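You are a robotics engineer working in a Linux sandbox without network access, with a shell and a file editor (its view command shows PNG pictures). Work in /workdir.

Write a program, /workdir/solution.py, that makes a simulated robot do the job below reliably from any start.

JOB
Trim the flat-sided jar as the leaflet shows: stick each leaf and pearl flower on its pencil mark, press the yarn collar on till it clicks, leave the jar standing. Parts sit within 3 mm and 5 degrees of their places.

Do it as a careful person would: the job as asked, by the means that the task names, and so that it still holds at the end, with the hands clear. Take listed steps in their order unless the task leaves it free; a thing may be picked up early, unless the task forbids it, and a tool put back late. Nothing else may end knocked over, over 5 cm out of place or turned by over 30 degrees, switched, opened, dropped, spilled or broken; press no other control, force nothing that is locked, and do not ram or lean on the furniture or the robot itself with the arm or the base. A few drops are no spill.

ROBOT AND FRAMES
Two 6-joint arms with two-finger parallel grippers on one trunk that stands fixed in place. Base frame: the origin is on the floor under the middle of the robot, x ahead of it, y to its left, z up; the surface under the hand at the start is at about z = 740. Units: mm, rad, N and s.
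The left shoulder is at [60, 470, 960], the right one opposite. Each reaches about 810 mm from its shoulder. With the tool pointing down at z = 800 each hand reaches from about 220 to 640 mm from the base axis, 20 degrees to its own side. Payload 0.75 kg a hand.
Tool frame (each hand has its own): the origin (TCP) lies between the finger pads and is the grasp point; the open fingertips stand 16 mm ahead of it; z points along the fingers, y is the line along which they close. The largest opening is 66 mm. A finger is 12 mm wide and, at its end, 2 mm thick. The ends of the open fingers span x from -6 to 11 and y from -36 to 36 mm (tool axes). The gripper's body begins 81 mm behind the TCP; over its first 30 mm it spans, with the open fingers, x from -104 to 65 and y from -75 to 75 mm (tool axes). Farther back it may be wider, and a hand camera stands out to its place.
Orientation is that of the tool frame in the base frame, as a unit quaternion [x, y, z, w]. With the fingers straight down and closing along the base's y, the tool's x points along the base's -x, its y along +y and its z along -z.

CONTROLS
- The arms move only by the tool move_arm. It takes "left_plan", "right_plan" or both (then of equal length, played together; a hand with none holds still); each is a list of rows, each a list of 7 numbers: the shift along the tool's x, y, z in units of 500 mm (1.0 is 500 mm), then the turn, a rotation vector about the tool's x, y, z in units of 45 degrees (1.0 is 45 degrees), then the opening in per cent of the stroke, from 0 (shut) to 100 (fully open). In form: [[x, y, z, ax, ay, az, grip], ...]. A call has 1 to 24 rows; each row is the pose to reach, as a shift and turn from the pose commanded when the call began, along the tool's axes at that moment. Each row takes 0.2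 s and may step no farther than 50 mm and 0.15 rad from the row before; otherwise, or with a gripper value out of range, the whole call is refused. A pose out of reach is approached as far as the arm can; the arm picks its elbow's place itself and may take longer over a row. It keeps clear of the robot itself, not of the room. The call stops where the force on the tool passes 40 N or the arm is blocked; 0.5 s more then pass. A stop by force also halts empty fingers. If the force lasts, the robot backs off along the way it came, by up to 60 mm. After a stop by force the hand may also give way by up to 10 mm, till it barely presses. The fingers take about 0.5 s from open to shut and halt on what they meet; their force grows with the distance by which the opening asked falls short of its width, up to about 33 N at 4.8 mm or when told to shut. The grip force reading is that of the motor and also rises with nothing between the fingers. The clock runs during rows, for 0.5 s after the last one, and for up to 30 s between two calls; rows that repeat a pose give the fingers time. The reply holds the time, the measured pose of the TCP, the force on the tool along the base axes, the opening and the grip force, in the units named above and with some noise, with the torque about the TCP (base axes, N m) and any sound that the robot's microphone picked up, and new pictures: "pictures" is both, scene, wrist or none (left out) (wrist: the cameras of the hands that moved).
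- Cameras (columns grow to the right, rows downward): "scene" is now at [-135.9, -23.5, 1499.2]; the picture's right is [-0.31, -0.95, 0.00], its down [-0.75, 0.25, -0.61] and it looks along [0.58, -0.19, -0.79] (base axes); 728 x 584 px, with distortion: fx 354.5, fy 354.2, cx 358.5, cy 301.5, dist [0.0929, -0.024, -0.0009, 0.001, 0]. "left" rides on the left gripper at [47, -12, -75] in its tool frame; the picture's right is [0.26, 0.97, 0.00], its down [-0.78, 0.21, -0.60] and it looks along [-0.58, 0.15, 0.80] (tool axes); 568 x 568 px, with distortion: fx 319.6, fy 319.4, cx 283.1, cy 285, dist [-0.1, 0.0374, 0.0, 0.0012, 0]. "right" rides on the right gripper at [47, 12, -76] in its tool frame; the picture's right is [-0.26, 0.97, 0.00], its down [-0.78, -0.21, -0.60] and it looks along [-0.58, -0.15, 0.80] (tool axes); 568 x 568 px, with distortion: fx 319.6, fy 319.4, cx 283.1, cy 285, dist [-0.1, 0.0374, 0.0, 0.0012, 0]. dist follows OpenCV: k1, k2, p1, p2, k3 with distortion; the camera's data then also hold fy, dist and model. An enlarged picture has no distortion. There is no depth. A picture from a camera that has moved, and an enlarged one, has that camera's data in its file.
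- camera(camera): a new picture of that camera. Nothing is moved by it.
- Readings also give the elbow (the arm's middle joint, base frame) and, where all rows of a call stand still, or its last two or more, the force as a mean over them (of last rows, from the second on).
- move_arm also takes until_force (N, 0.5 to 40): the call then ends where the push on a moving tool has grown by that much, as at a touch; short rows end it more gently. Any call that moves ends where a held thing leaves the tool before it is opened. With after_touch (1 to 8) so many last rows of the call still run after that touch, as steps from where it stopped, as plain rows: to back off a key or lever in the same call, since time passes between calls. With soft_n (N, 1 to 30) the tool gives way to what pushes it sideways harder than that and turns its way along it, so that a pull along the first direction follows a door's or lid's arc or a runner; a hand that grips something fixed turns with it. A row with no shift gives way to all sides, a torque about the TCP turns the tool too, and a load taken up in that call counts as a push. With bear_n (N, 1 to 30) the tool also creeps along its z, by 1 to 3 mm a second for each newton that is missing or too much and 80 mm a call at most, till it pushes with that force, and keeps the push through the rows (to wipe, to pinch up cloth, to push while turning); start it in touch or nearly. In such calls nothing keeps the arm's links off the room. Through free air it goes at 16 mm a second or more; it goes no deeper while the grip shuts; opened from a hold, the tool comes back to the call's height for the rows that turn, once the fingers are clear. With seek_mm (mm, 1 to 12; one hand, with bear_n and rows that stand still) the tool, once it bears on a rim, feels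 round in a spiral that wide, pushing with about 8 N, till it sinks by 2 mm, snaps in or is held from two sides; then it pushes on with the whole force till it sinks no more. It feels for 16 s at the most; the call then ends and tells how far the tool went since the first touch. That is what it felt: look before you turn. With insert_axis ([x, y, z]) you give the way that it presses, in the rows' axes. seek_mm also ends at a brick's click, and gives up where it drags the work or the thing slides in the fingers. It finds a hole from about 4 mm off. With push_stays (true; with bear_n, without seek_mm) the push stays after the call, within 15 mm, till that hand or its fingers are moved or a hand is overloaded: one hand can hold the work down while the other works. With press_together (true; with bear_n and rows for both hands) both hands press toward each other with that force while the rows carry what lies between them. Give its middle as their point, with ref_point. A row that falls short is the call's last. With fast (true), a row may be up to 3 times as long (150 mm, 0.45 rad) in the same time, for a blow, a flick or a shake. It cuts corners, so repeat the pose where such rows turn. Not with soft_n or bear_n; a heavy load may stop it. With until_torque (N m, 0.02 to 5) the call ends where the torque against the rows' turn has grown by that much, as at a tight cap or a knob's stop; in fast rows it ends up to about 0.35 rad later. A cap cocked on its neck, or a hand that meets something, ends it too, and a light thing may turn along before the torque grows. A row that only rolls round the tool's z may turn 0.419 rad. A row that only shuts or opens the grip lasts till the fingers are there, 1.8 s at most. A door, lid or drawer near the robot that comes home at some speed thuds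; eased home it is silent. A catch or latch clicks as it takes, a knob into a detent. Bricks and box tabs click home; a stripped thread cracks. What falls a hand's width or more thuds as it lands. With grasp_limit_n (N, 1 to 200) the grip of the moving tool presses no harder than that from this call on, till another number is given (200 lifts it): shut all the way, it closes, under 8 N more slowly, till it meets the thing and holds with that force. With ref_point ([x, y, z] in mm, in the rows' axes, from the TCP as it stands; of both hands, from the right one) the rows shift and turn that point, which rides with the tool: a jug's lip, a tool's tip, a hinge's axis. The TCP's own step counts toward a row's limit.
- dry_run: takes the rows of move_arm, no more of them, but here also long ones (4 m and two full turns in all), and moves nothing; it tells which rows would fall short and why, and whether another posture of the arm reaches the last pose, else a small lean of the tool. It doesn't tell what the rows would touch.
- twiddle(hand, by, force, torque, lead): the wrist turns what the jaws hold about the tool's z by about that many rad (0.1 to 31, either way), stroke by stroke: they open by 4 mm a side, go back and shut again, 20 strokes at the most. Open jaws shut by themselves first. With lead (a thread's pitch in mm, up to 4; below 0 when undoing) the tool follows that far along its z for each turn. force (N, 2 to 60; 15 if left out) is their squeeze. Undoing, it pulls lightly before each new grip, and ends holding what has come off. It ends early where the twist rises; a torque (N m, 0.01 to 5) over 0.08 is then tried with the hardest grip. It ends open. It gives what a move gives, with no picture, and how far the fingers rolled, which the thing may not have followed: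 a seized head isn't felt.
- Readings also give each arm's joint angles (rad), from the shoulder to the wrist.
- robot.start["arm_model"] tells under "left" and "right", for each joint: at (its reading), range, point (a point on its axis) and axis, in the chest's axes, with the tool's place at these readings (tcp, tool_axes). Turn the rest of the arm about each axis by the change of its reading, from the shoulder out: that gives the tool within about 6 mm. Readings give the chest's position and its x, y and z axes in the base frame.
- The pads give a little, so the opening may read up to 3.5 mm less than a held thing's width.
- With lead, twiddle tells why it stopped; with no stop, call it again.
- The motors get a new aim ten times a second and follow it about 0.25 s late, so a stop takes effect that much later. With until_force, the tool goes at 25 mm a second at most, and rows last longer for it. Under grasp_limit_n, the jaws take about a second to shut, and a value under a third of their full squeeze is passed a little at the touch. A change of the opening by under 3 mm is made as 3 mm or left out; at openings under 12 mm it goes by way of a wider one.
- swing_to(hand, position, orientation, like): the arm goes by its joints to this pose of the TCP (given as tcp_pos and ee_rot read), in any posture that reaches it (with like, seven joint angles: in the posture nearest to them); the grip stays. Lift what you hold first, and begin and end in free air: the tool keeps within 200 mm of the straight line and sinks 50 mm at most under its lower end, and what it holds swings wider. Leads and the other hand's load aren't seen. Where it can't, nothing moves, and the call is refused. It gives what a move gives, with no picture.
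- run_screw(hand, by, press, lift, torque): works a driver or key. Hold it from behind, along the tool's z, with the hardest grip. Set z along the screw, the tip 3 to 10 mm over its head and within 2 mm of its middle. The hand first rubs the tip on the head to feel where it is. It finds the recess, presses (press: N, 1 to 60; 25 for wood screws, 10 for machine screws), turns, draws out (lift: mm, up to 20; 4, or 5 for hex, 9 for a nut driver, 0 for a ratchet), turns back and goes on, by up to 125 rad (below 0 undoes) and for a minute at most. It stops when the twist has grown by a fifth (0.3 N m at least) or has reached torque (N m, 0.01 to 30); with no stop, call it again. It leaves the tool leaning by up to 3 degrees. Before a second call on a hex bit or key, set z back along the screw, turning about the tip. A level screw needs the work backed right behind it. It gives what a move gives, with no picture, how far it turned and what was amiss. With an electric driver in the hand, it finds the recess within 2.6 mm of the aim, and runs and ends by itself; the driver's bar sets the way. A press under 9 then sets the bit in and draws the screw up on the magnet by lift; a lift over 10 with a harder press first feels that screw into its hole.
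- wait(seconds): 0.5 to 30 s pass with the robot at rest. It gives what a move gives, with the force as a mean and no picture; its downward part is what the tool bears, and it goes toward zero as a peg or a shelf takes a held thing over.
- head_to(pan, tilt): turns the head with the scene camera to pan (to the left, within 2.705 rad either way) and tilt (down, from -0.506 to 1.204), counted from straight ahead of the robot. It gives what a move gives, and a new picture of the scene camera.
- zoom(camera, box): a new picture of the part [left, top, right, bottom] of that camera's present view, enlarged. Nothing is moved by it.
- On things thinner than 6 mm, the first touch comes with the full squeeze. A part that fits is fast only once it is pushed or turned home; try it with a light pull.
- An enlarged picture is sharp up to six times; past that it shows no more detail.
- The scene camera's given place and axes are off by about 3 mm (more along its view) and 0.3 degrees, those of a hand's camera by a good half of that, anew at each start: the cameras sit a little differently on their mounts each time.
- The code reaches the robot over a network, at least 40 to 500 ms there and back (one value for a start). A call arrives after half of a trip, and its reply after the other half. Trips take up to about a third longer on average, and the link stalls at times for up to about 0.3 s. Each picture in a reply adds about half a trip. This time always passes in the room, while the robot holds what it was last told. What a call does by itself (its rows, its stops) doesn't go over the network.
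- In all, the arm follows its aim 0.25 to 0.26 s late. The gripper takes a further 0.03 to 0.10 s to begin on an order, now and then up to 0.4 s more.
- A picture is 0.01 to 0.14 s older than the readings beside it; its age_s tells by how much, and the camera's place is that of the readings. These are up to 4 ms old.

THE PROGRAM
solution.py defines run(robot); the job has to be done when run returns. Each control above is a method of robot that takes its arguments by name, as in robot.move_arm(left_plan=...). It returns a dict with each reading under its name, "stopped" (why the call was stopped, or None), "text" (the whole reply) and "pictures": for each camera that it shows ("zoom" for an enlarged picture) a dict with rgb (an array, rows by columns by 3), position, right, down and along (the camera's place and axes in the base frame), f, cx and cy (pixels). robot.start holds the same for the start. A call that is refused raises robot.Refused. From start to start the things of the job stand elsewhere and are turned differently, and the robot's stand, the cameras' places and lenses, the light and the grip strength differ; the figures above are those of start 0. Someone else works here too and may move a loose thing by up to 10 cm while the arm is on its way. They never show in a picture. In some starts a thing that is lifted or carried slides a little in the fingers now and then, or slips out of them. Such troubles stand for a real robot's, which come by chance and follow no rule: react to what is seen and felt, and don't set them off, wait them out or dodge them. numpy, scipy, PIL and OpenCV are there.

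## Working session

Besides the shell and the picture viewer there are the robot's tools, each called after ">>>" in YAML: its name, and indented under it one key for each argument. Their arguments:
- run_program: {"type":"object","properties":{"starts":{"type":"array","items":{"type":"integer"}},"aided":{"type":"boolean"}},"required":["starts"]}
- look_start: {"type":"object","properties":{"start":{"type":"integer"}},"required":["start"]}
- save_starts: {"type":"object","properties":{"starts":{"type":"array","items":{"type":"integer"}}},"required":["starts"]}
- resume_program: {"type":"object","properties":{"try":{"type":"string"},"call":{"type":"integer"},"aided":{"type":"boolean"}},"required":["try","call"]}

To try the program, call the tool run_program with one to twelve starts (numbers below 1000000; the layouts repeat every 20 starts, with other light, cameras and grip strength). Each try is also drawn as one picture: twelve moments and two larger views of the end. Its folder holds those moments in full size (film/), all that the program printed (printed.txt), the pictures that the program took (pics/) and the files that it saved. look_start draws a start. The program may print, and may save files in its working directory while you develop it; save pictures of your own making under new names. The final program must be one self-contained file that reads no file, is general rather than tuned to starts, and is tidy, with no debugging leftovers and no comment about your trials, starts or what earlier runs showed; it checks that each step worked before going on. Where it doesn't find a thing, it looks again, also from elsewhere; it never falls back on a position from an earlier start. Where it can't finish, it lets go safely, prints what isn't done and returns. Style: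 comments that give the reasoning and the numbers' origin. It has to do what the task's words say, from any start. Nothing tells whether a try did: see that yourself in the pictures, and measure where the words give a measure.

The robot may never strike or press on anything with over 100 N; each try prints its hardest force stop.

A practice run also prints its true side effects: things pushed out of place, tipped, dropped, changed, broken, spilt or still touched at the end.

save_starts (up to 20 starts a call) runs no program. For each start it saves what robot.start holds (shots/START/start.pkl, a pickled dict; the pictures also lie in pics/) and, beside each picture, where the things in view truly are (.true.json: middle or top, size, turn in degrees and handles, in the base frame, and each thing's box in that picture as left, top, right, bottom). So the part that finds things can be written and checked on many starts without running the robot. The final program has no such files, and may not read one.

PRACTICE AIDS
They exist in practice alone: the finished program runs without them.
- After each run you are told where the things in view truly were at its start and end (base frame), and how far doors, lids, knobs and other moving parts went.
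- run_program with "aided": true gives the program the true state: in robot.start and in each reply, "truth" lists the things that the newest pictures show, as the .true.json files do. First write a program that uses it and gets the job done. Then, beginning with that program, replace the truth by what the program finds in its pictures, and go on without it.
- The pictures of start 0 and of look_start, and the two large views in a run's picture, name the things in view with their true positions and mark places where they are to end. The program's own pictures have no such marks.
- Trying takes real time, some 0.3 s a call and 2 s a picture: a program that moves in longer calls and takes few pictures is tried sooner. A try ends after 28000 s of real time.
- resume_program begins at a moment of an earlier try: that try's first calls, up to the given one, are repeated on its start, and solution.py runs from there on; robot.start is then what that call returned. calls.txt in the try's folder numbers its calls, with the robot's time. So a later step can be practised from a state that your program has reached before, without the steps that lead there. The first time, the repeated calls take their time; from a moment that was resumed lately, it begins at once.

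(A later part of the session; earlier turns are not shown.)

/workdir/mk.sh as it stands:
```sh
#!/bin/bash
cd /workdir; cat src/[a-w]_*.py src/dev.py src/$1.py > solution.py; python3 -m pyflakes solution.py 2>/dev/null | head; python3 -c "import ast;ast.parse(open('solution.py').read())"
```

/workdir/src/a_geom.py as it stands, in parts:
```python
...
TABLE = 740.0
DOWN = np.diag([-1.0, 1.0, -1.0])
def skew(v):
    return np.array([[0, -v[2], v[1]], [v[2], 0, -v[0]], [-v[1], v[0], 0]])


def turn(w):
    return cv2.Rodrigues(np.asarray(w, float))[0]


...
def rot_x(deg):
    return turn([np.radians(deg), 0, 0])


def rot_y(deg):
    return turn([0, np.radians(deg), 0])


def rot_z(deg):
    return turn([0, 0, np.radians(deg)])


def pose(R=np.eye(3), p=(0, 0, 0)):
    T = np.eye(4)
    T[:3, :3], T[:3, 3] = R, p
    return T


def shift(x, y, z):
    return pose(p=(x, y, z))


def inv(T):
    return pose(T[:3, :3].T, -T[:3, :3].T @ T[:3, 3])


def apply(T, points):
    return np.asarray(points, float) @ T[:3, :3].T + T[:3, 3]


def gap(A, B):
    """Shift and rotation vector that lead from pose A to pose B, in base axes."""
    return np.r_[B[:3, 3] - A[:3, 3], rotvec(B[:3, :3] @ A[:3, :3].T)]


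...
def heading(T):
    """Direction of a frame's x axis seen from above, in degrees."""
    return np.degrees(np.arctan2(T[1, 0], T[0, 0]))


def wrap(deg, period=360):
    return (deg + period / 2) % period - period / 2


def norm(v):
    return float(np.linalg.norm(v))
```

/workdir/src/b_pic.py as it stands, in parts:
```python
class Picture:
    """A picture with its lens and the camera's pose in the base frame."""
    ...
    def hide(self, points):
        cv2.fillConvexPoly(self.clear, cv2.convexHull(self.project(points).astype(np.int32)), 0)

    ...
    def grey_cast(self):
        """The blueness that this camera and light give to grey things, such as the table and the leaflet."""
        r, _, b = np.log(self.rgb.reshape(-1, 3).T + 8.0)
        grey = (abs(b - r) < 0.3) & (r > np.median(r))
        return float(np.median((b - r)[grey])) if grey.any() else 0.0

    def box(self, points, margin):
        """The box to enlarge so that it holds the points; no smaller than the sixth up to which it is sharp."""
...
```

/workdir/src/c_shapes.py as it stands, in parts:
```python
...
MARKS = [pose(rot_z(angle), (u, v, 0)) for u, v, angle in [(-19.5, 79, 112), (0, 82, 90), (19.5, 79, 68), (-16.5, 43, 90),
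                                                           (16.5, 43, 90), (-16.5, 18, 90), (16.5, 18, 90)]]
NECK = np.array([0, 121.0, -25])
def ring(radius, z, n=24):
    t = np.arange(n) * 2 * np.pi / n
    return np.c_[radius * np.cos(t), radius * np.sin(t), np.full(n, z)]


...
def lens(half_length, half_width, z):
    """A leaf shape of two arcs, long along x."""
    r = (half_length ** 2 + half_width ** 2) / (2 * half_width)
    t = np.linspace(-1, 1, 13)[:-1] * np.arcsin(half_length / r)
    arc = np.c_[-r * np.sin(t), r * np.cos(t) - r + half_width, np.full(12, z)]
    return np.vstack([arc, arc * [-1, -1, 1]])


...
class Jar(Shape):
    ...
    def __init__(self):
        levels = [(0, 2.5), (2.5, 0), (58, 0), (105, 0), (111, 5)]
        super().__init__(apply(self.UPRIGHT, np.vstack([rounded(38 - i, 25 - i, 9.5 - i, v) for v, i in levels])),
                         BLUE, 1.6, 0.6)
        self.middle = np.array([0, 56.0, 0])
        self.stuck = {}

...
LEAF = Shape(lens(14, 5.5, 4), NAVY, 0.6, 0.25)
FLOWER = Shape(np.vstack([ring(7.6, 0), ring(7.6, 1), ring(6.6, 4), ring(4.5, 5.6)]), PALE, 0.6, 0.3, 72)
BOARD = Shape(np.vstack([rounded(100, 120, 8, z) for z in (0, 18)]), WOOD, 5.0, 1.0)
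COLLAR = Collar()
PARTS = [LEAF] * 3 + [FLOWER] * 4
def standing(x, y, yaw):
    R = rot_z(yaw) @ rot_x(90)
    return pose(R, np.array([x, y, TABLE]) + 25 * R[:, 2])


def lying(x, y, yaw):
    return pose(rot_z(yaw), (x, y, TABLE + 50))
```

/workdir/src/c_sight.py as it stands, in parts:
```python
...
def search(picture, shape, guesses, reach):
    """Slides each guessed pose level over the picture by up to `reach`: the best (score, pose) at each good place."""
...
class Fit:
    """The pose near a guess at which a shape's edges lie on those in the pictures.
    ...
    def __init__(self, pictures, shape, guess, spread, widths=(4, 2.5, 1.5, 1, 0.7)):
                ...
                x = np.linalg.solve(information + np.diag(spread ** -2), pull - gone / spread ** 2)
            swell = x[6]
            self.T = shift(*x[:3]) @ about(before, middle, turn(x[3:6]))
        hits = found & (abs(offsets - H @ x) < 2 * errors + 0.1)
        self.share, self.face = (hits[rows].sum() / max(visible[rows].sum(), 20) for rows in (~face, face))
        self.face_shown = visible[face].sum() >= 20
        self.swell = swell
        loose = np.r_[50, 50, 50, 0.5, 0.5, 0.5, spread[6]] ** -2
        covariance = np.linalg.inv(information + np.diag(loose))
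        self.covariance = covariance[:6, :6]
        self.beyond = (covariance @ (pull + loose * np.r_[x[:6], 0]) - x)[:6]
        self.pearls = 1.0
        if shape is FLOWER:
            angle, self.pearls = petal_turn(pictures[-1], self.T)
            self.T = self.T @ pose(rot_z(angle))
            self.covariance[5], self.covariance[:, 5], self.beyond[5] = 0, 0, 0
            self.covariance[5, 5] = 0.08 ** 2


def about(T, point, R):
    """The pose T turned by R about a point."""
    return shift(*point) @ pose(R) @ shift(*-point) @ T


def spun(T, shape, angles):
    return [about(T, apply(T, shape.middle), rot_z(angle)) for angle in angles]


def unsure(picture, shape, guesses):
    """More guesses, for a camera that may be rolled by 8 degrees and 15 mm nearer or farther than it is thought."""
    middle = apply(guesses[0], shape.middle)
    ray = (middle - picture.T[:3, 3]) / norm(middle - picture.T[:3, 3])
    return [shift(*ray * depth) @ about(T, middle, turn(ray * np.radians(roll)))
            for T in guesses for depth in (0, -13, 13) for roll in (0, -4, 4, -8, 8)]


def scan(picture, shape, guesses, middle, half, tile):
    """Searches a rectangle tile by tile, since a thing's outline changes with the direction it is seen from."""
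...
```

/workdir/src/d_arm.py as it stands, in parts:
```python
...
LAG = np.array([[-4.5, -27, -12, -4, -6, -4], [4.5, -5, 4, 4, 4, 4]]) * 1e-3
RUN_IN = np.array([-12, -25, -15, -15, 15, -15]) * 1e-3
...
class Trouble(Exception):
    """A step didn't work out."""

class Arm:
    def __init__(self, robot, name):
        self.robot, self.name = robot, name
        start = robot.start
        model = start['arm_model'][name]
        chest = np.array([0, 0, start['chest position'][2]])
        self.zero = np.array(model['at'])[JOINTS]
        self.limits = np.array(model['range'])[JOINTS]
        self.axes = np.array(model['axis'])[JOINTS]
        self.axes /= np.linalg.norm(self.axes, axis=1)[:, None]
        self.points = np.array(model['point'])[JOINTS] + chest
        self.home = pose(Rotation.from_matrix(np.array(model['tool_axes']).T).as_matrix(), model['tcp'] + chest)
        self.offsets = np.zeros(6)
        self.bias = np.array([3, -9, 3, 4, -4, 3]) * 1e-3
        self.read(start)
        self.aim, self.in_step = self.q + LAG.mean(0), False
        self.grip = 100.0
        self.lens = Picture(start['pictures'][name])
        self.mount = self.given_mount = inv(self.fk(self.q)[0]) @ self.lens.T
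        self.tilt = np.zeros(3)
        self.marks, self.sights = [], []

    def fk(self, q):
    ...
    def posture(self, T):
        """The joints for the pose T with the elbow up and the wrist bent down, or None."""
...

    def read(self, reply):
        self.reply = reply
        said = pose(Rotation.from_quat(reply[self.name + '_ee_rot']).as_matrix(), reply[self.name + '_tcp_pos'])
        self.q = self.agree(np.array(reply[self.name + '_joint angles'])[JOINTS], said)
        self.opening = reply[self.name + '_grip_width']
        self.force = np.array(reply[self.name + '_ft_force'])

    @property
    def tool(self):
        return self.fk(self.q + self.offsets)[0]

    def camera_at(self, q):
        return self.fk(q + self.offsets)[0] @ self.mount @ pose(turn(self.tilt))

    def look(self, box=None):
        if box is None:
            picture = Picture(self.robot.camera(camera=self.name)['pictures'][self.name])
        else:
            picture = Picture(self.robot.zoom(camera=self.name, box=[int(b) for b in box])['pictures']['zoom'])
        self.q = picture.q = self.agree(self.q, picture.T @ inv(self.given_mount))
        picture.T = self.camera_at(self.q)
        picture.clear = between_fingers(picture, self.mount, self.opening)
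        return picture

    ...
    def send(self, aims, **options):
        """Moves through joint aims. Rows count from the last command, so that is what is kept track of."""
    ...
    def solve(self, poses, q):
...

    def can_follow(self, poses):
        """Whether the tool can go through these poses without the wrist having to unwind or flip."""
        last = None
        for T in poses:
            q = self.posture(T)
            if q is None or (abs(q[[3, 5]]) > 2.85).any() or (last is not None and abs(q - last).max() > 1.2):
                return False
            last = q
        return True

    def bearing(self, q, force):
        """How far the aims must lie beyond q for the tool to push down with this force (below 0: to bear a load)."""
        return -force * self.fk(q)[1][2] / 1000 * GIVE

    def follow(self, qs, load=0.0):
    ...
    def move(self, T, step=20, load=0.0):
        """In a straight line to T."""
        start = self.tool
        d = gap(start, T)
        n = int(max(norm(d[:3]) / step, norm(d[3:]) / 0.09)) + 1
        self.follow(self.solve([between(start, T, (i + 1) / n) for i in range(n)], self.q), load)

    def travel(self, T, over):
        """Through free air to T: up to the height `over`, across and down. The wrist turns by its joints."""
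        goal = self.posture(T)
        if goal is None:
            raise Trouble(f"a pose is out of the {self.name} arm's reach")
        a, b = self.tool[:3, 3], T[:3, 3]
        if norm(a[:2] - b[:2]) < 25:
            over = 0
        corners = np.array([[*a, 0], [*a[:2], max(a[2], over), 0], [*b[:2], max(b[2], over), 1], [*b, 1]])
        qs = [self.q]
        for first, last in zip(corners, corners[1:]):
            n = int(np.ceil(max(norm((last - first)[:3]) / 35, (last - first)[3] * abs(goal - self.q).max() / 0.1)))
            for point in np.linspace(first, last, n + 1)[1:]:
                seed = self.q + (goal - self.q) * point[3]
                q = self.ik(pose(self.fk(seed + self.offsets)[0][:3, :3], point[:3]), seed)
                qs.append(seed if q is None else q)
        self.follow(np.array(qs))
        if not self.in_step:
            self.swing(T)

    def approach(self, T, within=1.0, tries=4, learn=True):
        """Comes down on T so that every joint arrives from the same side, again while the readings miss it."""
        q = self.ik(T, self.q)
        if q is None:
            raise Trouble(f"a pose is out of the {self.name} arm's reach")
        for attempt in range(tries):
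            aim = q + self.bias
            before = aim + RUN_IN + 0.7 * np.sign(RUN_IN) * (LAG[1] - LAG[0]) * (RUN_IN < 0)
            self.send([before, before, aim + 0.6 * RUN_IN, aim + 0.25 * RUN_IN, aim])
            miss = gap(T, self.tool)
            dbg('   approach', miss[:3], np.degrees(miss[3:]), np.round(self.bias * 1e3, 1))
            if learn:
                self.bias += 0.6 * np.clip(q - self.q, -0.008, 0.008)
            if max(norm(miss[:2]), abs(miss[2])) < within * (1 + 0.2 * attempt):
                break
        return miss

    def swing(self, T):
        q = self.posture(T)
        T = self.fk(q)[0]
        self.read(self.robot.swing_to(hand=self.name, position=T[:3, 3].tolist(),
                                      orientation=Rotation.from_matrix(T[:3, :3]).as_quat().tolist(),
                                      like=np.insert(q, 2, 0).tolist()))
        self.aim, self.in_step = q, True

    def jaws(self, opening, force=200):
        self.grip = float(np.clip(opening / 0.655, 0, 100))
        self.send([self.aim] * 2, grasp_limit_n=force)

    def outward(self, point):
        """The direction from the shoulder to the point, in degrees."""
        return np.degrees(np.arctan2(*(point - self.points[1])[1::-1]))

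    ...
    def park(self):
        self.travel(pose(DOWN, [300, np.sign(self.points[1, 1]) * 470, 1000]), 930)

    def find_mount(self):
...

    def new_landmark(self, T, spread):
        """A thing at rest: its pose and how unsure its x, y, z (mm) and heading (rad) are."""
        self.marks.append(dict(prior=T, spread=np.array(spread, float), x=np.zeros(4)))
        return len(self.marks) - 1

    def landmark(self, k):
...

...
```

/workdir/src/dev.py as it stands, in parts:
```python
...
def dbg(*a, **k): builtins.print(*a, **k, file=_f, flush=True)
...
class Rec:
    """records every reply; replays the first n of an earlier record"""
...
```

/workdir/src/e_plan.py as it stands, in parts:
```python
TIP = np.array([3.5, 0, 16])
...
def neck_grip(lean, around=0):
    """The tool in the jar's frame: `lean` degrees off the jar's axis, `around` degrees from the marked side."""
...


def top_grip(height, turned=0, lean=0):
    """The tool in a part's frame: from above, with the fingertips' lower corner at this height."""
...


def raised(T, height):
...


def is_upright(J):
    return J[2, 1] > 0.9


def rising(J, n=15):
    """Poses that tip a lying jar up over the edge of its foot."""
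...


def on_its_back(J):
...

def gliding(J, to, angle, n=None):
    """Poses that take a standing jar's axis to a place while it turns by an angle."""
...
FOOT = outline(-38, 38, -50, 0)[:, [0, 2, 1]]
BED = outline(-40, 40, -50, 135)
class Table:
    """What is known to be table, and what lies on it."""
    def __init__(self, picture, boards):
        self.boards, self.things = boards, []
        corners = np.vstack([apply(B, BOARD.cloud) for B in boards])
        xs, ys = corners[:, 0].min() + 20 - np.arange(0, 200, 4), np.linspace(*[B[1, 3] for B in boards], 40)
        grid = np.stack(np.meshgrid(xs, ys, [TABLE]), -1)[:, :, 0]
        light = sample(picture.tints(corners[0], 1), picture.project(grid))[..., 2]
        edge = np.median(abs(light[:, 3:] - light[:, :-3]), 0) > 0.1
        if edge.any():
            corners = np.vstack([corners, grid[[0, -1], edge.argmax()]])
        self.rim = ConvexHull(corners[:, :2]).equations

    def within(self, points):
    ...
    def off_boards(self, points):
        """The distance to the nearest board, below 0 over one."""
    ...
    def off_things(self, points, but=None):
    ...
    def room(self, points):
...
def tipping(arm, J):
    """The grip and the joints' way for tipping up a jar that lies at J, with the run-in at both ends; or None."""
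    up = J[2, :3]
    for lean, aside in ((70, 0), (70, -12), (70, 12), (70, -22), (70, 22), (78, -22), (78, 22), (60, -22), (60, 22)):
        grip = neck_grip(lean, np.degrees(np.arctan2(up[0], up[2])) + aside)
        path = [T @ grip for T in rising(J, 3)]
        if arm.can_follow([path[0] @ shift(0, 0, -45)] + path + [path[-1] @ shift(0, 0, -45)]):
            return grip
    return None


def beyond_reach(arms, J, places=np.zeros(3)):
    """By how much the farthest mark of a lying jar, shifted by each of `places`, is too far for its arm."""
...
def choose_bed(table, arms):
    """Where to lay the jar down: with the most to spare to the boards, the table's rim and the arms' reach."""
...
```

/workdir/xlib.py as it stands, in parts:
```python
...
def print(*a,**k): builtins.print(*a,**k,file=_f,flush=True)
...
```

```bash
cd /workdir; python3 - <<'E'
s=open('src/e_plan.py').read()
s=s.replace("corners[:, 0].min() + 20 - np.arange","corners[:, 0].min() - 4 - np.arange")
s=s.replace("if arm.can_follow([path[0] @ shift(0, 0, -45)] + path + [path[-1] @ shift(0, 0, -45)]):","if arm.postures([backed(path[0]), *path, backed(path[-1])]) is not None:")
s=s.replace("def is_upright(J):",'''def backed(T):
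    """The tool drawn back along its fingers till they are clear of the jar's neck."""
    return T @ shift(0, 0, -45)


def hovering(T):
    """The tool so far above and behind its place that the camera sees that place past the fingertips."""
    return raised(T, 42) @ shift(-10, 0, 0)


def flipped(J):
    return J @ shift(0, 0, -50) @ pose(rot_y(180))


def is_upright(J):''')
s+='''def choose_meeting(table, arms, J):
    """Where to stand the jar for the collar: both arms must reach it from straight above."""
    places = table.places(6)
    reach = np.max([np.linalg.norm((places - arm.points[1])[:, :2], axis=1) for arm in arms], 0)
    foot = places[:, None] + apply(J, FOOT) - apply(J, NECK)
    spare = np.min([table.room(foot).min(1), table.within(foot).min(1), 580 - reach], 0)
    if spare.max() < 2:
        raise Trouble('there is no room to stand the jar where both arms reach it')
    return places[spare.argmax()]


def carrying(arm, J, to, angle):
    """The grip on a standing jar and the way round in which the arm can carry and turn it; or None."""
    for lean in (0, 15, 30, 45):
        options = []
        for way in (angle, angle - np.copysign(360, angle))[:1 + (abs(angle) > 90)]:
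            for around in range(0, 360, 20):
                grip = neck_grip(lean, around)
                path = [T @ grip for T in gliding(J, to, way, int(abs(way) / 45) + 2)]
                qs = arm.postures([backed(path[0]), *path, backed(path[-1])])
                if qs is not None:
                    options.append((abs(qs[:, 5]).max() + abs(qs[:, 3]).max() + abs(way) / 100, around, way))
        if options:
            _, around, way = min(options)
            return neck_grip(lean, around), way
    return None


def choose_grip(arm, table, shape, here, there, height, turns=(0, 180)):
    """The part's frame (of those that look alike) and the grip on it that suit both taking it and putting it down."""
    for lean in (0, 15, -15):
        options = []
        for turned in turns:
            grip = top_grip(height, turned, lean)
            for P in [here @ pose(rot_z(a)) for a in range(0, 360, shape.period)]:
                ends = [arm.postures([T @ grip, hovering(T @ grip)]) for T in (P, there)]
                if ends[0] is not None and ends[1] is not None:
                    bracket = apply(P @ grip, [-104, 0, -90])
                    cost = abs(ends[0][0, 5]) + abs(ends[1][0, 5]) + max(0, bracket[0] - table.far) / 40
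                    options.append((cost, P, grip))
        if options:
            return min(options, key=lambda option: option[0])[1:]
    raise Trouble(f'the {arm.name} arm cannot reach a part or its place')


'''
s=s.replace("        self.rim = ConvexHull","        self.far = corners[:, 0].max()\n        self.rim = ConvexHull")
open('src/e_plan.py','w').write(s)

s=open('src/d_arm.py').read()
a=s.index("    def can_follow"); b=s.index("    def bearing(")
s=s[:a]+'''    def postures(self, poses):
        """The joints for these poses, or None unless the tool can go through them without the wrist unwinding."""
        qs = []
        for T in poses:
            q = self.posture(T)
            if q is None or (abs(q[[3, 5]]) > 2.85).any() or (qs and abs(q - qs[-1]).max() > 1.3):
                return None
            qs.append(q)
        return np.array(qs)

'''+s[b:]
s=s[:s.index("    def new_landmark")]+'''    def landmark(self, rest):
        x = self.rests[rest]
        return pose(turn([0, 0, x[3]]) @ rest.prior[:3, :3], rest.prior[:3, 3] + x[:3])

    def sensitivity(self, rest, q, point):
        """How a sight of a landmark at this point changes with all the unknowns, and the covariance of the play."""
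        tool, J = self.fk(q + self.offsets)
        camera = self.camera_at(q)
        H = np.zeros((6, 9 + 4 * len(self.rests)))
        H[:, :6] = np.vstack([J[:3] - skew(point - tool[:3, 3]) @ J[3:], J[3:]])
        H[:, 6:9] = np.vstack([-skew(point - camera[:3, 3]) @ camera[:3, :3], camera[:3, :3]])
        H[[0, 1, 2, 5], 9 + 4 * list(self.rests).index(rest) + np.arange(4)] = -1
        return H, H[:, :6] @ H[:, :6].T * 1e-6 + np.diag([0.04] * 3 + [1e-6] * 3)

    def calibrate(self):
        spread = np.concatenate([[0.03] * 6, [0.006] * 3, *[rest.spread for rest in self.rests]])
        for first in (True, False, False):
            x = np.concatenate([self.offsets, self.tilt, *self.rests.values()])
            rows, misses = [np.diag(1 / spread)], [x / spread]
            for rest, q, relative, covariance in self.sights:
                seen = self.camera_at(q) @ relative
                H, play = self.sensitivity(rest, q, seen[:3, 3])
                whiten = np.linalg.inv(np.linalg.cholesky(covariance + play))
                miss = whiten @ gap(self.landmark(rest), seen)
                trust = 1 if first else 1 / np.sqrt(1 + miss @ miss / 30)
                rows.append(trust * whiten @ H)
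                misses.append(trust * miss)
            A = np.vstack(rows)
            self.covariance = np.linalg.inv(A.T @ A)
            x = x - self.covariance @ A.T @ np.concatenate(misses)
            self.offsets, self.tilt = x[:6], x[6:9]
            self.rests = dict(zip(self.rests, x[9:].reshape(-1, 4)))

    def expect(self, thing, q):
        """The pose of the thing's middle as it should be met in the posture q, and the covariance of that."""
        if thing.rest not in self.rests:
            self.rests[thing.rest] = np.zeros(4)
            self.calibrate()
        middle = self.landmark(thing.rest)
        H, play = self.sensitivity(thing.rest, q, middle[:3, 3])
        return middle, H @ self.covariance @ H.T + play

    def doubt(self, thing, T):
        """By about how many mm the tool would miss the thing when sent to T."""
        q = self.posture(T)
        return np.sqrt(np.trace(self.expect(thing, self.q if q is None else q)[1][:3, :3]))

    def see(self, thing, picture=None):
        """Looks for the thing near where it should be; if it is there, its pose and the calibration are brought up
        to date."""
        shape, centre = thing.shape, shift(*thing.shape.middle)
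        middle, doubt = self.expect(thing, self.q)
        spread = np.sqrt(np.diag(doubt))
        expected, reach = middle @ inv(centre), min(3 * norm(spread[:3]) + 6, 50)
        picture = picture or self.look_at(apply(expected, shape.cloud), 0.6 * reach)
        fit = recognise(picture, shape, expected, spread, reach)
        if fit is None:
            dbg('  see', shape.kind, 'NOT FOUND', self.robot.n, expected[:3, 3], spread[:3])
            return None
        miss = gap(middle, fit.T @ centre)
        surprise = miss @ np.linalg.solve(doubt + fit.covariance, miss)
        dbg('  see', shape.kind, self.robot.n, 'miss', miss * [1, 1, 1, 57, 57, 57], 'sd', spread[:3], f'chi {surprise:.0f} share {fit.share:.2f} face {fit.face:.2f} swell {fit.swell:.2f} pearls {fit.pearls:.2f}')
        if norm(miss[3:5]) > 0.07 + 4 * norm(spread[3:5]):
            return None
        if surprise > 35:
            moved = shift(*miss[:2], 0) @ about(expected, middle[:3, 3], turn([0, 0, miss[5]]))
            thing.put(moved, (15, 15, thing.rest.spread[2], 0.3))
            self.expect(thing, self.q)
        relative = inv(picture.T) @ fit.T @ centre
        self.sights.append((thing.rest, picture.q, relative, fit.covariance))
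        self.calibrate()
        picture.T, middle = self.camera_at(picture.q), self.landmark(thing.rest)
        play = self.sensitivity(thing.rest, picture.q, middle[:3, 3])[1]
        local = play @ np.linalg.solve(play + fit.covariance, gap(middle, picture.T @ relative))
        thing.T = pose(turn([0, 0, local[5]]) @ middle[:3, :3], middle[:3, 3] + local[:3]) @ inv(centre)
        return fit


'''
s=s.replace("        self.marks, self.sights = [], []\n","        self.rests, self.sights, self.covariance = {}, [], None\n        self.held, self.heard, self.parked = None, '', False\n")
s=s.replace("self.lens = Picture(start['pictures'][name])\n","self.lens = Picture(start['pictures'][name])\n        self.cast = self.lens.grey_cast()\n")
s=s.replace("['pictures'][self.name])\n","['pictures'][self.name], self.cast)\n").replace("box=[int(b) for b in box])['pictures']['zoom'])","box=box)['pictures']['zoom'], self.cast)")
s=s.replace("        self.force = np.array(reply[self.name + '_ft_force'])\n","        self.force = np.array(reply[self.name + '_ft_force'])\n        self.heard += str(reply.get('heard') or '')\n",1)
s=s.replace("""        self.follow(np.array(qs))
""","""        self.parked = False
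        self.follow(np.array(qs))
""")
s=s.replace("""        self.travel(pose(DOWN, [300, np.sign(self.points[1, 1]) * 470, 1000]), 930)
""","""        if not self.parked:
            self.travel(pose(DOWN, [300, np.sign(self.points[1, 1]) * 470, 1000]), 930)
            self.parked = True
""")
s=s.replace("""            before = aim + RUN_IN + 0.7 * np.sign(RUN_IN) * (LAG[1] - LAG[0]) * (RUN_IN < 0)
""","""            before = aim + RUN_IN - 0.7 * (LAG[1] - LAG[0]) * (RUN_IN < 0)
""")
s=s.replace("    def swing(self, T):",'''    def push(self, force, rows):
        """Presses straight down from where the tool rests, eases off again, and tells how hard it pressed."""
        aim, more = self.aim.copy(), self.bearing(self.q, force)
        self.send([aim + more / 2] + [aim + more] * rows)
        pressed, T = self.force[2], self.tool
        self.send([aim + more / 2, aim])
        return pressed, T

    def swing(self, T):''')
s=s.replace('''class Arm:''','''class Rest:
    """A spell in which a thing lies still: the first idea of its middle's pose, and how unsure its x, y, z (mm) and
    heading (rad) are."""

    def __init__(self, prior, spread):
        self.prior, self.spread = prior, np.array(spread, float)


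class Thing:
    def __init__(self, shape, T, spread):
        self.shape = shape
        self.put(T, spread)

    def put(self, T, spread):
        self.T, self.rest = T, Rest(T @ shift(*self.shape.middle), spread)


class Arm:''')
open('src/d_arm.py','w').write(s)

s=open('src/c_shapes.py').read()
s=s.replace("        self.middle = np.array([0, 56.0, 0])\n","")
open('src/c_shapes.py','w').write(s)
s=open('src/c_sight.py').read()
s=s.replace("        self.beyond = (covariance @ (pull + loose * np.r_[x[:6], 0]) - x)[:6]\n","").replace("self.covariance[5], self.covariance[:, 5], self.beyond[5] = 0, 0, 0","self.covariance[5] = self.covariance[:, 5] = 0")
s=s.replace("""        covariance = np.linalg.inv(information + np.diag(loose))
        self.covariance = covariance[:6, :6]
""","""        self.covariance = np.linalg.inv(information + np.diag(loose))[:6, :6]
""")
s=s.replace("def about(T, point, R):",'''    @property
    def good(self):
        if self.face_shown:
            return self.face > 0.55 and self.share > 0.45
        return self.share > 0.7 and self.pearls > 0.015


def about(T, point, R):''').replace("0.08 ** 2\n\n\n    @property","0.08 ** 2\n\n    @property")
s+='''def recognise(picture, shape, expected, spread, reach):
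    """The fit of a shape that is within about `spread` (shift and turn) and at most `reach` of a pose; or None."""
    loose = 2 * spread + [2, 2, 0, 0, 0, 0.1]
    big = isinstance(shape, Jar)
    if big and reach < 20:
        fit = Fit([picture], shape, expected, loose)
        if fit.good:
            return fit
    angles = np.arange(-90, 90, 7.5)
    guesses = spun(expected, shape, [0] if shape is FLOWER else angles[abs(angles) < 8 + 170 * spread[5]])
    if big and norm(spread[3:5]) > 0.025:
        guesses = unsure(picture, shape, [expected])
    for _, T in search(picture, shape, guesses, reach)[:3]:
        fit = Fit([picture], shape, T, loose, (6, 4, 2.5, 1.5, 1, 0.7) if big else (4, 2.5, 1.5, 1, 0.7))
        if fit.good:
            return fit
    return None


'''
open('src/c_sight.py','w').write(s)
E
cat > src/f_scene.py <<'E'
class Scene:
    """The head's camera, which finds things to about 8 mm while both arms are parked."""

    def __init__(self, robot):
        self.robot = robot
        self.whole = Picture(robot.head_to(pan=0, tilt=0.95)['pictures']['scene'])
        self.whole.cast = self.whole.grey_cast()

    def look(self):
        self.whole = Picture(self.robot.camera(camera='scene')['pictures']['scene'], self.whole.cast)

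    def look_at(self, points, margin):
        reply = self.robot.zoom(camera='scene', box=self.whole.box(points, margin))
        return Picture(reply['pictures']['zoom'], self.whole.cast)

    def find_boards(self):
        guesses = [pose(rot_z(angle), (0, 0, TABLE)) for angle in range(0, 180, 8)]
        fits = [Fit([self.whole], BOARD, T, [20, 20, 2, 0.003, 0.003, 0.2])
                for _, T in scan(self.whole, BOARD, guesses, (450, 0), (170, 525), 350)[:4]]
        boards = [fit.T for fit in fits if fit.share > 0.65][:2]
        if len(boards) < 2:
            raise Trouble('the two boards are not to be seen')
        return sorted(boards, key=lambda B: -B[1, 3])

    def find_jar(self, shape, last):
        """The jar's pose, standing or lying, and whether it is known which of its wide sides has the marks."""
        on_side = pose(rot_y(90), (25, 0, -12))
        kinds = [[standing(0, 0, yaw) for yaw in range(0, 180, 15)],
                 [lying(0, 0, yaw) for yaw in range(0, 360, 12)],
                 [lying(0, 0, yaw) @ on_side for yaw in range(0, 360, 12)]]
        if last is not None and not is_upright(last):
            kinds[:2] = kinds[1::-1]
        spread = [20, 20, 3, 0.005, 0.005, 0.2]
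        for guesses in kinds:
            for _, T in scan(self.whole, shape, guesses, (450, 0), (190, 330), 110)[:3]:
                rough = Fit([self.whole], shape, T, spread, (5, 3, 2, 2))
                if rough.share < 0.55:
                    continue
                picture = self.look_at(apply(rough.T, shape.cloud), 25)
                fits = [Fit([picture], shape, J, spread) for J in (rough.T, flipped(rough.T))]
                dbg('  jar?', rough.T[:3, 3], [(round(f.share, 2), round(f.face, 2), f.face_shown) for f in fits])
                fits.sort(key=lambda fit: (fit.good, fit.face_shown, -fit.T[1, 2]))
                if fits[1].good:
                    found = fits[1].T
                    level = min((J for T in guesses for J in (T, flipped(T))), key=lambda J: norm(gap(J, found)[3:]))
                    J = pose(turn([0, 0, gap(level, found)[5]]) @ level[:3, :3], [*found[:2, 3], level[2, 3]])
                    return J, fits[0].face_shown or fits[1].face_shown
        raise Trouble('the jar is not to be seen')

    def resting(self, table, jar, T):
        """Moves a pose along the line of sight to what the thing can lie on: with the doubt about its height."""
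        eye = self.whole.T[:3, 3]

        def at(height):
            return shift(*(T[:3, 3] - eye) * (height - T[2, 3]) / (T[2, 3] - eye[2])) @ T

        u, v, _ = apply(inv(jar.T), at(TABLE + 50)[:3, 3])
        if jar.T[2, 2] > 0.9 and abs(u) < 36 and 0 < v < 110:
            return at(TABLE + 50), 2
        if table.off_boards(at(TABLE + 18)[:3, 3]) < 0:
            return at(TABLE + 26), 6
        return at(TABLE), 2

    def find_loose(self, table, jar, wanted, disproved):
        """As many loose things of each shape as are wanted, if they show: on the boards first, then round them."""
        guesses = {COLLAR: collar_poses(), FLOWER: [shift(0, 0, TABLE + 25)],
                   LEAF: [pose(rot_z(angle), (0, 0, TABLE + 25)) for angle in range(0, 180, 12)]}
        left, right = (B[:2, 3] for B in table.boards)
        things = []
        for middle in (left, right, (left + right) / 2 - [40, 0], left + [0, 200], right - [0, 200]):
            missing = [shape for shape in guesses if sum(thing.shape is shape for thing in things) < wanted[shape]]
            if not missing:
                break
            picture = self.look_at([*middle, TABLE + 25], 160)
            if jar.T[2, 2] < 0.9:
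                picture.hide(apply(jar.T, jar.shape.cloud))
            for k, T in jar.shape.stuck.items():
                picture.hide(apply(jar.T @ T, PARTS[k].cloud * 1.25))
            for shape in missing:
                for thing in things:
                    picture.hide(apply(thing.T, thing.shape.cloud * 1.15))
                slack = 0.2 if shape is COLLAR else 0.003
                for score, T in scan(picture, shape, guesses[shape], middle, (180, 180), 120)[:wanted[shape] + 3]:
                    fit = Fit([picture], shape, T, [3, 3, 2, slack, slack, 0.2])
                    T, height = (fit.T, 6) if shape is COLLAR else self.resting(table, jar, fit.T)
                    dbg('  loose?', shape.kind, T[:3, 3], f'{score:.2f} {fit.share:.2f} {fit.pearls:.2f}') if score > 0.3 or fit.good else 0
                    if (fit.good and score > LEAST_SCORE[shape] and table.within(T[:3, 3]) > -70
                            and sum(thing.shape is shape for thing in things) < wanted[shape]
                            and all(norm(T[:2, 3] - place[:2]) > 12 for place in disproved)):
                        things.append(Thing(shape, T, (6, 6, height, 1.0 if shape is FLOWER else 0.1)))
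        return things


LEAST_SCORE = {COLLAR: 0.25, LEAF: 0.45, FLOWER: 0.35}


def collar_poses():
    """The collar lying flat, or leaning on a board's edge, which tilts it by about 40 degrees."""
    return [shift(0, 0, TABLE + 20)] + [pose(rot_z(a) @ rot_y(40), (0, 0, TABLE + 22)) for a in range(0, 360, 30)]


E
cat > src/g_job.py <<'E'
JAR_WEIGHT = 4.0
OVER_PARTS, OVER_JAR = 832.0, 910.0
WIDTHS = {LEAF: 11.0, FLOWER: 15.5, COLLAR: 51.0}
SEAT = pose(rot_x(-90), (0, 120, -25))


class Job:
    def __init__(self, robot):
        self.robot = robot
        self.arms = self.left, self.right = Arm(robot, 'left'), Arm(robot, 'right')
        self.scene = self.table = self.jar = None
        self.face_known = self.collar_on = False
        self.disproved = []

    @property
    def over(self):
        return OVER_JAR if self.jar is None or is_upright(self.jar.T) else OVER_PARTS

    def alone(self, arm):
        """The arms work in turn, the other one out of the way."""
        (self.left if arm is self.right else self.right).park()
        return arm

    def survey(self):
        for arm in self.arms:
            arm.park()
        for arm in self.arms:
            if arm.mount is arm.given_mount:
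                arm.find_mount()
        if self.scene is None:
            self.scene = Scene(self.robot)
        else:
            self.scene.look()
        self.table = Table(self.scene.whole, self.scene.find_boards())
        shape = self.jar.shape if self.jar else Jar()
        J, self.face_known = self.scene.find_jar(shape, self.jar and self.jar.T)
        self.jar = Thing(shape, J, (6, 6, 0.3, 0.04))
        left = [part for k, part in enumerate(PARTS) if k not in shape.stuck]
        wanted = {COLLAR: int(not self.collar_on), LEAF: left.count(LEAF), FLOWER: left.count(FLOWER)}
        self.table.things = self.scene.find_loose(self.table, self.jar, wanted, self.disproved)
        dbg('SURVEY', self.robot.n, J[:3, 3], heading(J), self.face_known, [(t.shape.kind, t.T[:3, 3].round().tolist()) for t in self.table.things])

    # ---- the jar

    def watch_jar(self, arm, T, always=True):
        """Looks at the jar from as many sides as it takes for the tool to come to T within about 1.5 mm."""
        jar = self.jar
        middle = apply(jar.T, jar.shape.middle)
        if is_upright(jar.T):
            face = wrap(np.degrees(np.arctan2(-jar.T[1, 2], -jar.T[0, 2])) - arm.outward(middle))
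            near = np.clip(face, -90, 90)
            views = [(240, 40, near, 0), (240, 35, near * 0.4, 0), (230, 22, near * 0.7, 55), (230, 22, near * 0.7, -55),
                     (240, 30, 0, 0), (260, 45, 0, 0), (240, 30, -near * 0.4, 0)]
        else:
            views = [(250, 20, 0, 0), (210, 25, 0, 55), (210, 25, 0, -55), (180, 10, 0, 0), (230, 35, 40, 0), (230, 35, -40, 0)]
        seen = missed = 0
        for view in views:
            if (seen or not always) and arm.doubt(jar, T) < 1.7:
                return
            V = arm.view(apply(jar.T, jar.shape.middle), *view)
            if arm.posture(V) is None:
                continue
            self.alone(arm).travel(V, self.over)
            fit = arm.see(jar)
            if fit is None and not self.face_known:
                jar.put(flipped(jar.T), jar.rest.spread)
                fit = arm.see(jar)
                self.face_known = fit is not None
                if fit is None:
                    jar.put(flipped(jar.T), jar.rest.spread)
            seen, missed = seen + (fit is not None), missed + (fit is None)
            self.face_known |= fit is not None and fit.face_shown
            if missed > seen + 1:
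                break
        dbg('  watched', seen, missed, arm.doubt(jar, T))
        if not seen or arm.doubt(jar, T) > 3.5:
            raise Trouble('the jar is not where it was')

    def take_jar(self, arm, grip):
        jar = self.jar
        self.watch_jar(arm, jar.T @ grip, always=False)
        self.alone(arm).jaws(64)
        arm.travel(backed(jar.T @ grip), self.over + 20)
        before = jar.T
        if arm.see(jar) is None or norm(gap(before, jar.T)[:3]) > 12:
            raise Trouble('the jar is not where it was')
        for _ in range(3):
            arm.move(jar.T @ grip, step=12)
            dbg('  neck', gap(jar.T @ grip, arm.tool)[:3])
            if norm(gap(jar.T @ grip, arm.tool)[:3]) < 1.8:
                break
        held = inv(arm.tool) @ jar.T
        held[1, 3] -= apply(held, NECK)[1]
        arm.jaws(0)
        arm.held = (jar, held)
        self.check_grip(arm)
        return inv(held)

    def check_grip(self, arm):
        """The pads give, so the opening reads up to 3.5 mm under the width of what is held."""
        width = WIDTHS.get(arm.held[0].shape, 42.0)
        if not width - 4.5 < arm.opening < width + 3:
            dbg('  LOST', arm.opening, self.robot.n)
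            if arm.opening < 2:
                arm.held = None
            raise Trouble(f'the {arm.name} hand has not got what it should hold')

    def leave_jar(self, arm, J):
        self.check_grip(arm)
        arm.jaws(60)
        arm.held = None
        self.jar.put(J, (4, 4, 0.3, 0.06))
        arm.move(backed(arm.tool), step=12)

    def carry_jar(self, to, angle):
        """Takes the standing jar to a place and turns it, or as much of that as one arm can do in one grip."""
        J = self.jar.T
        hops = [(to, angle), (to, 0), (choose_meeting(self.table, self.arms, J), 0)]
        for (to, angle), arm in [(hop, arm) for hop in hops for arm in self.arms[::-1]]:
            plan = norm(apply(J, NECK)[:2] - to[:2]) + abs(angle) > 5 and carrying(arm, J, to, angle)
            if plan:
                break
        else:
            raise Trouble('no arm can carry the jar from where it stands')
        dbg('CARRY', self.robot.n, arm.name, to, plan[1])
        grip = self.take_jar(arm, plan[0])
        path = gliding(self.jar.T, to, plan[1] - wrap(heading(self.jar.T) - heading(J)) * (angle != 0))
        swept = np.array([apply(T, FOOT) for T in path])
        lift = 58 if self.table.off_things(swept).min() < 5 else 30 if self.table.off_boards(swept).min() < 5 else 10
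        arm.move(raised(path[0], lift) @ grip, step=8, load=JAR_WEIGHT)
        self.check_grip(arm)
        arm.follow(arm.solve([raised(T, lift) @ grip for T in path[1:]], arm.q), JAR_WEIGHT)
        dbg('  carried', gap(raised(path[-1], lift) @ grip, arm.tool) * [1, 1, 1, 57, 57, 57])
        self.check_grip(arm)
        arm.move(path[-1] @ grip, step=5)
        dbg('  down', gap(path[-1] @ grip, arm.tool) * [1, 1, 1, 57, 57, 57], arm.force)
        self.leave_jar(arm, path[-1])

    def tip_jar(self):
        """Lays the standing jar on its back, or stands the lying one up, with the edge of its foot on the table."""
        down = is_upright(self.jar.T)
        plans = [(arm, tipping(arm, on_its_back(self.jar.T) if down else self.jar.T)) for arm in self.arms[::-1]]
        plans = [plan for plan in plans if plan[1] is not None]
        if not plans:
            raise Trouble('no arm can stand the jar up where it lies')
        arm, grip = plans[0]
        dbg('TIP', self.robot.n, down, arm.name)
        grip = self.take_jar(arm, grip)
        path = rising(on_its_back(self.jar.T))[::-1] if down else rising(self.jar.T)
        arm.follow(arm.solve([raised(T, 2) @ grip for T in path[:-1]], arm.q), JAR_WEIGHT / 2)
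        self.check_grip(arm)
        arm.move(path[-1] @ grip, step=4)
        dbg('  down', gap(path[-1] @ grip, arm.tool) * [1, 1, 1, 57, 57, 57], arm.force)
        self.leave_jar(arm, path[-1])

    def lay_jar(self):
        """Gets the jar on its back where both arms reach its marks."""
        for _ in range(6):
            if self.jar.T[2, 2] > 0.9 and beyond_reach(self.arms, self.jar.T) < 4:
                return
            if is_upright(self.jar.T):
                arm = self.right if self.jar.T[1, 3] < 120 else self.left
                self.watch_jar(arm, self.jar.T @ neck_grip(30), always=not self.face_known)
                J = self.jar.T
                bed = apply(on_its_back(J), BED)
                if (beyond_reach(self.arms, on_its_back(J)) > -5 or self.table.room(bed).min() < 3
                        or self.table.within(bed[BED[:, 1] < 100]).min() < 0 or tipping(self.right, on_its_back(J)) is None):
                    goal = rising(choose_bed(self.table, self.arms))[-1]
                    self.carry_jar(apply(goal, NECK), wrap(heading(goal) - heading(J)))
                    continue
            self.tip_jar()
        raise Trouble('the jar could not be laid down')

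    def stand_jar(self):
        """Gets the jar standing where the left arm reaches it from straight above."""
        if not is_upright(self.jar.T):
            self.tip_jar()
        for _ in range(3):
            if norm((apply(self.jar.T, NECK) - self.left.points[1])[:2]) < 582:
                return
            self.carry_jar(choose_meeting(self.table, self.arms, self.jar.T), 0)
        raise Trouble('the jar could not be brought to the left arm')

    # ---- leaves and flowers

    def loose(self, shape):
        """The loose thing of this shape that is nearest to the jar, where it might be in the way."""
        things = [thing for thing in self.table.things if thing.shape is shape]
        if not things:
            raise Trouble('a part is not to be seen')
        return min(things, key=lambda thing: norm((thing.T[:3, 3] - apply(self.jar.T, self.jar.shape.middle))[:2]))

    def look_round(self, arm, part):
        """A slanted look, which with the one from above gives the part's height. Glitter may glare from one side."""
        for side in (0, 45, -45):
            V = arm.view(part.T[:3, 3], 175, 30, side)
            if arm.posture(V) is not None:
                self.alone(arm).travel(V, self.over)
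                if arm.see(part):
                    return
        self.disproved.append(part.T[:3, 3])
        raise Trouble('a part is not where it was')

    def take_part(self, arm, part, grip, opening):
        """Grips a part that the hand hovers over and has just seen."""
        arm.jaws(opening)
        arm.approach(part.T @ grip, within=1.3)
        held = inv(arm.tool) @ part.T
        held[1, 3] = 0
        arm.jaws(0, 200 if part.shape is COLLAR else 12)
        dbg('  took', self.robot.n, arm.opening, held[:3, 3], arm.force)
        arm.held = (part, held)
        self.check_grip(arm)

    def look_with(self, arm, points):
        """A picture of the held part and the points. It tells anew how the part sits in the fingers."""
        self.check_grip(arm)
        part, held = arm.held
        picture = arm.look_at(np.vstack([apply(arm.tool @ held, part.shape.cloud), points]), 6)
        slack = 0.05 if part.shape is COLLAR else 0.003
        fit = recognise(picture, part.shape, arm.tool @ held, np.array([1, 1, 0.4, slack, slack, 0.06]), 6)
        dbg('  in hand', self.robot.n, fit and (gap(arm.tool @ held, fit.T) * [1, 1, 1, 57, 57, 57], round(fit.share, 2)))
        if fit:
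            arm.held = (part, inv(arm.tool) @ fit.T)
        picture.hide(apply(arm.tool @ arm.held[1], part.shape.cloud * 1.1))
        return picture

    def set_part(self, arm, k, grip):
        """Carries the held part to mark k, lets it go there and hovers over it."""
        jar, part = self.jar, arm.held[0]
        for _ in range(2):
            before = jar.T
            arm.travel(hovering(jar.T @ MARKS[k] @ grip), OVER_PARTS)
            if arm.see(jar, self.look_with(arm, apply(jar.T @ MARKS[k], ring(30, 0)))) is None:
                raise Trouble('the jar is not where it was')
            if norm(gap(before, jar.T)[:3]) < 8:
                break
        held = arm.held[1]
        T = jar.T @ MARKS[k] @ grip
        lies = T @ held
        miss = gap(lies, jar.T @ MARKS[k])
        T = shift(*miss[:2], 0.4 + max(miss[2], -0.5)) @ about(T, lies[:3, 3], turn([0, 0, miss[5]]))
        arm.approach(T, within=0.9)
        self.check_grip(arm)
        dbg('  set', self.robot.n, arm.force)
        arm.jaws(WIDTHS[part.shape] + 5)
        arm.held = None
        part.put(jar.T @ MARKS[k], (2, 2, 0.3, 0.08))
        self.rise(arm, T)

    def rise(self, arm, T):
        arm.follow(arm.solve([raised(T, 4), raised(T, 12), raised(T, 28), hovering(T)], arm.q))

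    def check_part(self, arm, part, k):
        """Where the part lies in the frame of mark k, from one picture of both it and the jar."""
        jar = self.jar
        picture = arm.look_at(apply(jar.T @ MARKS[k], ring(36, 0)), 0)
        if arm.see(part, picture) is None:
            raise Trouble('a part is not where it was put')
        picture.hide(apply(part.T, part.shape.cloud * 1.2))
        if arm.see(jar, picture) is None:
            raise Trouble('the jar is not where it was')
        off = inv(jar.T @ MARKS[k]) @ part.T
        dbg(' OFF', k, off[:3, 3], heading(off))
        return off

    def stick(self, k):
        shape, arm = PARTS[k], self.arms[PARTS[k] is FLOWER]
        self.lay_jar()
        jar, part = self.jar, self.loose(shape)
        dbg('STICK', k, self.robot.n, arm.reply['clock'])
        _, grip = choose_grip(arm, self.table, shape, part.T, jar.T @ MARKS[k], 0.5)
        self.watch_jar(arm, jar.T @ MARKS[k] @ grip, always=False)
        self.look_round(arm, part)
        P, grip = choose_grip(arm, self.table, shape, part.T, jar.T @ MARKS[k], 0.5)
        arm.travel(hovering(P @ grip), OVER_PARTS)
        rest = part.rest
        if arm.see(part) is None or part.rest is not rest:
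            raise Trouble('a part is not where it was')
        part.T = part.T @ pose(rot_z(shape.period * round(wrap(heading(P) - heading(part.T)) / shape.period)))
        opening = WIDTHS[shape] + (6 if part.T[2, 3] > TABLE + 45 else 12)
        for attempt in range(4):
            self.take_part(arm, part, grip, opening)
            self.set_part(arm, k, grip)
            off = self.check_part(arm, part, k)
            if norm(off[:2, 3]) < 1.5 + 0.25 * attempt and abs(heading(off)) < 2.5 + 0.4 * attempt:
                break
            opening = WIDTHS[shape] + 6
        else:
            raise Trouble('a part will not lie on its mark')
        top = part.T @ top_grip(shape.cloud[:, 2].max() + 0.3) @ pose(rot_z(0))
        top = part.T @ shift(0, 0, shape.cloud[:, 2].max()) @ grip
        arm.jaws(0)
        arm.approach(raised(top, 0.7), within=1.3)
        pressed, T = arm.push(12, 5)
        dbg('  pressed', self.robot.n, pressed, gap(top, T)[:3], arm.heard)
        self.rise(arm, top)
        off = self.check_part(arm, part, k)
        if pressed < 6 or abs(gap(top, T)[2]) > 3.5:
            raise Trouble('a part was not pressed on')
        jar.shape.stuck[k] = MARKS[k] @ off
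        self.table.things.remove(part)

    # ---- the collar

    def find_collar(self, arm, collar):
        """Fits the collar, tilt and all, to two pictures from different sides."""
        pictures, T = [], collar.T
        for view in ((200, 25, 0, 0), (170, 5, 0, 0), (190, 25, 50, 0), (190, 25, -50, 0), (230, 40, 0, 0)):
            V = arm.view(T[:3, 3], *view)
            if arm.posture(V) is None:
                continue
            self.alone(arm).travel(V, self.over)
            picture = arm.look_at(T[:3, 3], 65)
            guesses = [T] + [shift(*T[:2, 3], 0) @ G for G in collar_poses()]
            for _, G in search(picture, COLLAR, guesses, 35)[:1]:
                fit = Fit(pictures + [picture], COLLAR, G, [8, 8, 8, 0.3, 0.3, 0.3], (5, 3, 2, 1, 0.7))
                dbg('  collar', self.robot.n, fit.T[:3, 3], fit.T[:3, 2], fit.share)
                if fit.good:
                    pictures.append(picture)
                    T = fit.T
            if len(pictures) == 2:
                collar.put(T, collar.rest.spread)
                return
        raise Trouble('the collar is not where it was')

    def put_aside(self, arm):
        """Puts what the hand holds on the nearest free spot of the table or a board."""
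        part, held = arm.held
        places = self.table.places(10)
        off = self.table.off_boards(places)
        jar = np.linalg.norm(places[:, None, :2] - apply(self.jar.T, self.jar.shape.cloud)[:, :2], axis=-1).min(1)
        spare = np.min([abs(off), self.table.off_things(places, part), self.table.within(places), jar - 35], 0)
        places[:, 2] = TABLE + 18 * (off < 0)
        now = arm.tool @ held
        lowest = min(apply(now, part.shape.cloud)[:, 2].min(), apply(arm.tool, TIP)[2])
        free = places[spare > part.shape.radius + 20]
        for place in sorted(free, key=lambda place: norm(place[:2] - now[:2, 3]) + 0.5 * norm(place - arm.points[1])):
            T = shift(*place - [*now[:2, 3], lowest - 0.5]) @ arm.tool
            if arm.postures([T, hovering(T)]) is not None:
                arm.travel(raised(T, 35), self.over)
                arm.approach(T, within=3, learn=False)
                arm.jaws(WIDTHS[part.shape] + 12)
                arm.held = None
                part.put(T @ held, (5, 5, 3, 0.1))
                arm.move(raised(T, 45))
                return
        raise Trouble('there is no room to put a part down')

    def take_collar(self, arm, collar):
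        """A leaning collar is gripped where its wall is upright, and laid flat first."""
        for _ in range(3):
            self.find_collar(arm, collar)
            axis, middle = collar.T[:3, 2] * np.sign(collar.T[2, 2]), collar.T[:3, 3]
            flat = axis[2] > 0.98
            here = pose(rot_z(np.degrees(np.arctan2(axis[1], axis[0]))), middle)
            if flat:
                P, grip = choose_grip(arm, self.table, COLLAR, here, self.jar.T @ SEAT, -3, range(0, 360, 30))
            else:
                P, grip = choose_grip(arm, self.table, LEAF, here, here, -1)
            arm.jaws(66)
            arm.travel(hovering(P @ grip), self.over)
            tilt = np.eye(4) if flat else inv(P) @ collar.T
            fit = recognise(arm.look_at(middle, 40), COLLAR, P @ tilt, np.array([1.5, 1.5, 0.5, 0.01, 0.01, 0.01]), 10)
            if fit is None:
                raise Trouble('the collar is not where it was')
            dbg('  over collar', fit.T[:3, 3] - middle, fit.share)
            collar.T = pose(P[:3, :3], fit.T[:3, 3])
            self.take_part(arm, collar, grip, 66)
            if flat:
                return grip
            arm.held = (collar, arm.held[1] @ tilt)
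            arm.move(raised(arm.tool, 40), step=10)
            self.check_grip(arm)
            self.put_aside(arm)
        raise Trouble('the collar will not lie flat')

    def press_collar(self):
        self.stand_jar()
        arm, jar, collar = self.left, self.jar, self.loose(COLLAR)
        dbg('COLLAR', self.robot.n, arm.reply['clock'])
        self.watch_jar(arm, jar.T @ neck_grip(0, 90))
        grip = self.take_collar(arm, collar)
        for _ in range(3):
            arm.travel(raised(jar.T @ SEAT @ grip, 50) @ shift(-25, 0, 0), OVER_JAR + 10)
            before = jar.T
            if arm.see(jar, self.look_with(arm, apply(jar.T, jar.shape.cloud))) is None:
                raise Trouble('the jar is not where it was')
            T = jar.T @ SEAT @ grip
            T = shift(*gap(T @ arm.held[1], jar.T @ SEAT)[:3]) @ T
            arm.approach(raised(T, 20), within=1.0)
            self.check_grip(arm)
            arm.heard = ''
            arm.move(raised(T, 1), step=4)
            dbg('  on neck', gap(T, arm.tool)[:3], arm.force, arm.heard)
            if gap(T, arm.tool)[2] < 8:
                break
            arm.move(raised(T, 30), step=8)
        else:
            raise Trouble('the collar will not go over the neck')
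        for force in (12, 18, 24, 29):
            if not arm.heard:
                pressed, at = arm.push(force, 3)
                dbg('  push', force, pressed, gap(T, at)[:3], arm.heard)
        arm.jaws(66)
        arm.held = None
        arm.move(raised(T, 45), step=10)
        self.collar_on = bool(arm.heard)
        V = arm.view(apply(jar.T, NECK), 170, 45)
        arm.travel(V, OVER_JAR)
        fit = recognise(arm.look_at(apply(jar.T, NECK), 60), COLLAR, jar.T @ SEAT, np.array([2, 2, 2, 0.05, 0.05, 0.01]), 10)
        dbg('  seated', fit and (gap(jar.T @ SEAT, fit.T), fit.share))

    # ---- the whole

    def let_go(self, arm):
        """Sets down what the hand may hold and draws the hand back."""
        if arm.held and arm.held[0].shape in WIDTHS and arm.opening > 4:
            arm.move(raised(arm.tool, max(0, self.over - arm.tool[2, 3])))
            self.put_aside(arm)
        elif arm.held and arm.opening > 4:
            J = arm.tool @ arm.held[1]
            arm.move(raised(arm.tool, TABLE - apply(J, self.jar.shape.cloud)[:, 2].min()), step=5)
            arm.jaws(60)
        arm.held = None
        if not arm.parked:
            arm.move(backed(arm.tool), step=12)

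    def work(self):
        steps = [lambda k=k: self.stick(k) for k in range(7)] + [self.press_collar]
        done, troubles, fresh = 0, 0, False
        while done < len(steps) and troubles < 5:
            try:
                if not fresh:
                    for arm in self.arms:
                        self.let_go(arm)
                    self.survey()
                    fresh = True
                steps[done]()
                done += 1
            except (Trouble, self.robot.Refused) as trouble:
                print('Looking again:', trouble)
                dbg('TROUBLE', self.robot.n, trouble)
                troubles, fresh = troubles + 1, False
        for arm in self.arms:
            arm.park()
        dbg('END', done, self.robot.n, self.left.reply['clock'], np.degrees(self.left.offsets), np.degrees(self.right.offsets))


E
cat > src/x6.py <<'E'
def run(robot):
    Job(Rec(robot)).work()
E
./mk.sh x6; git add -A src >/dev/null; git commit -qm "job v1"
```

```text
bash: git: command not found
bash: git: command not found
```

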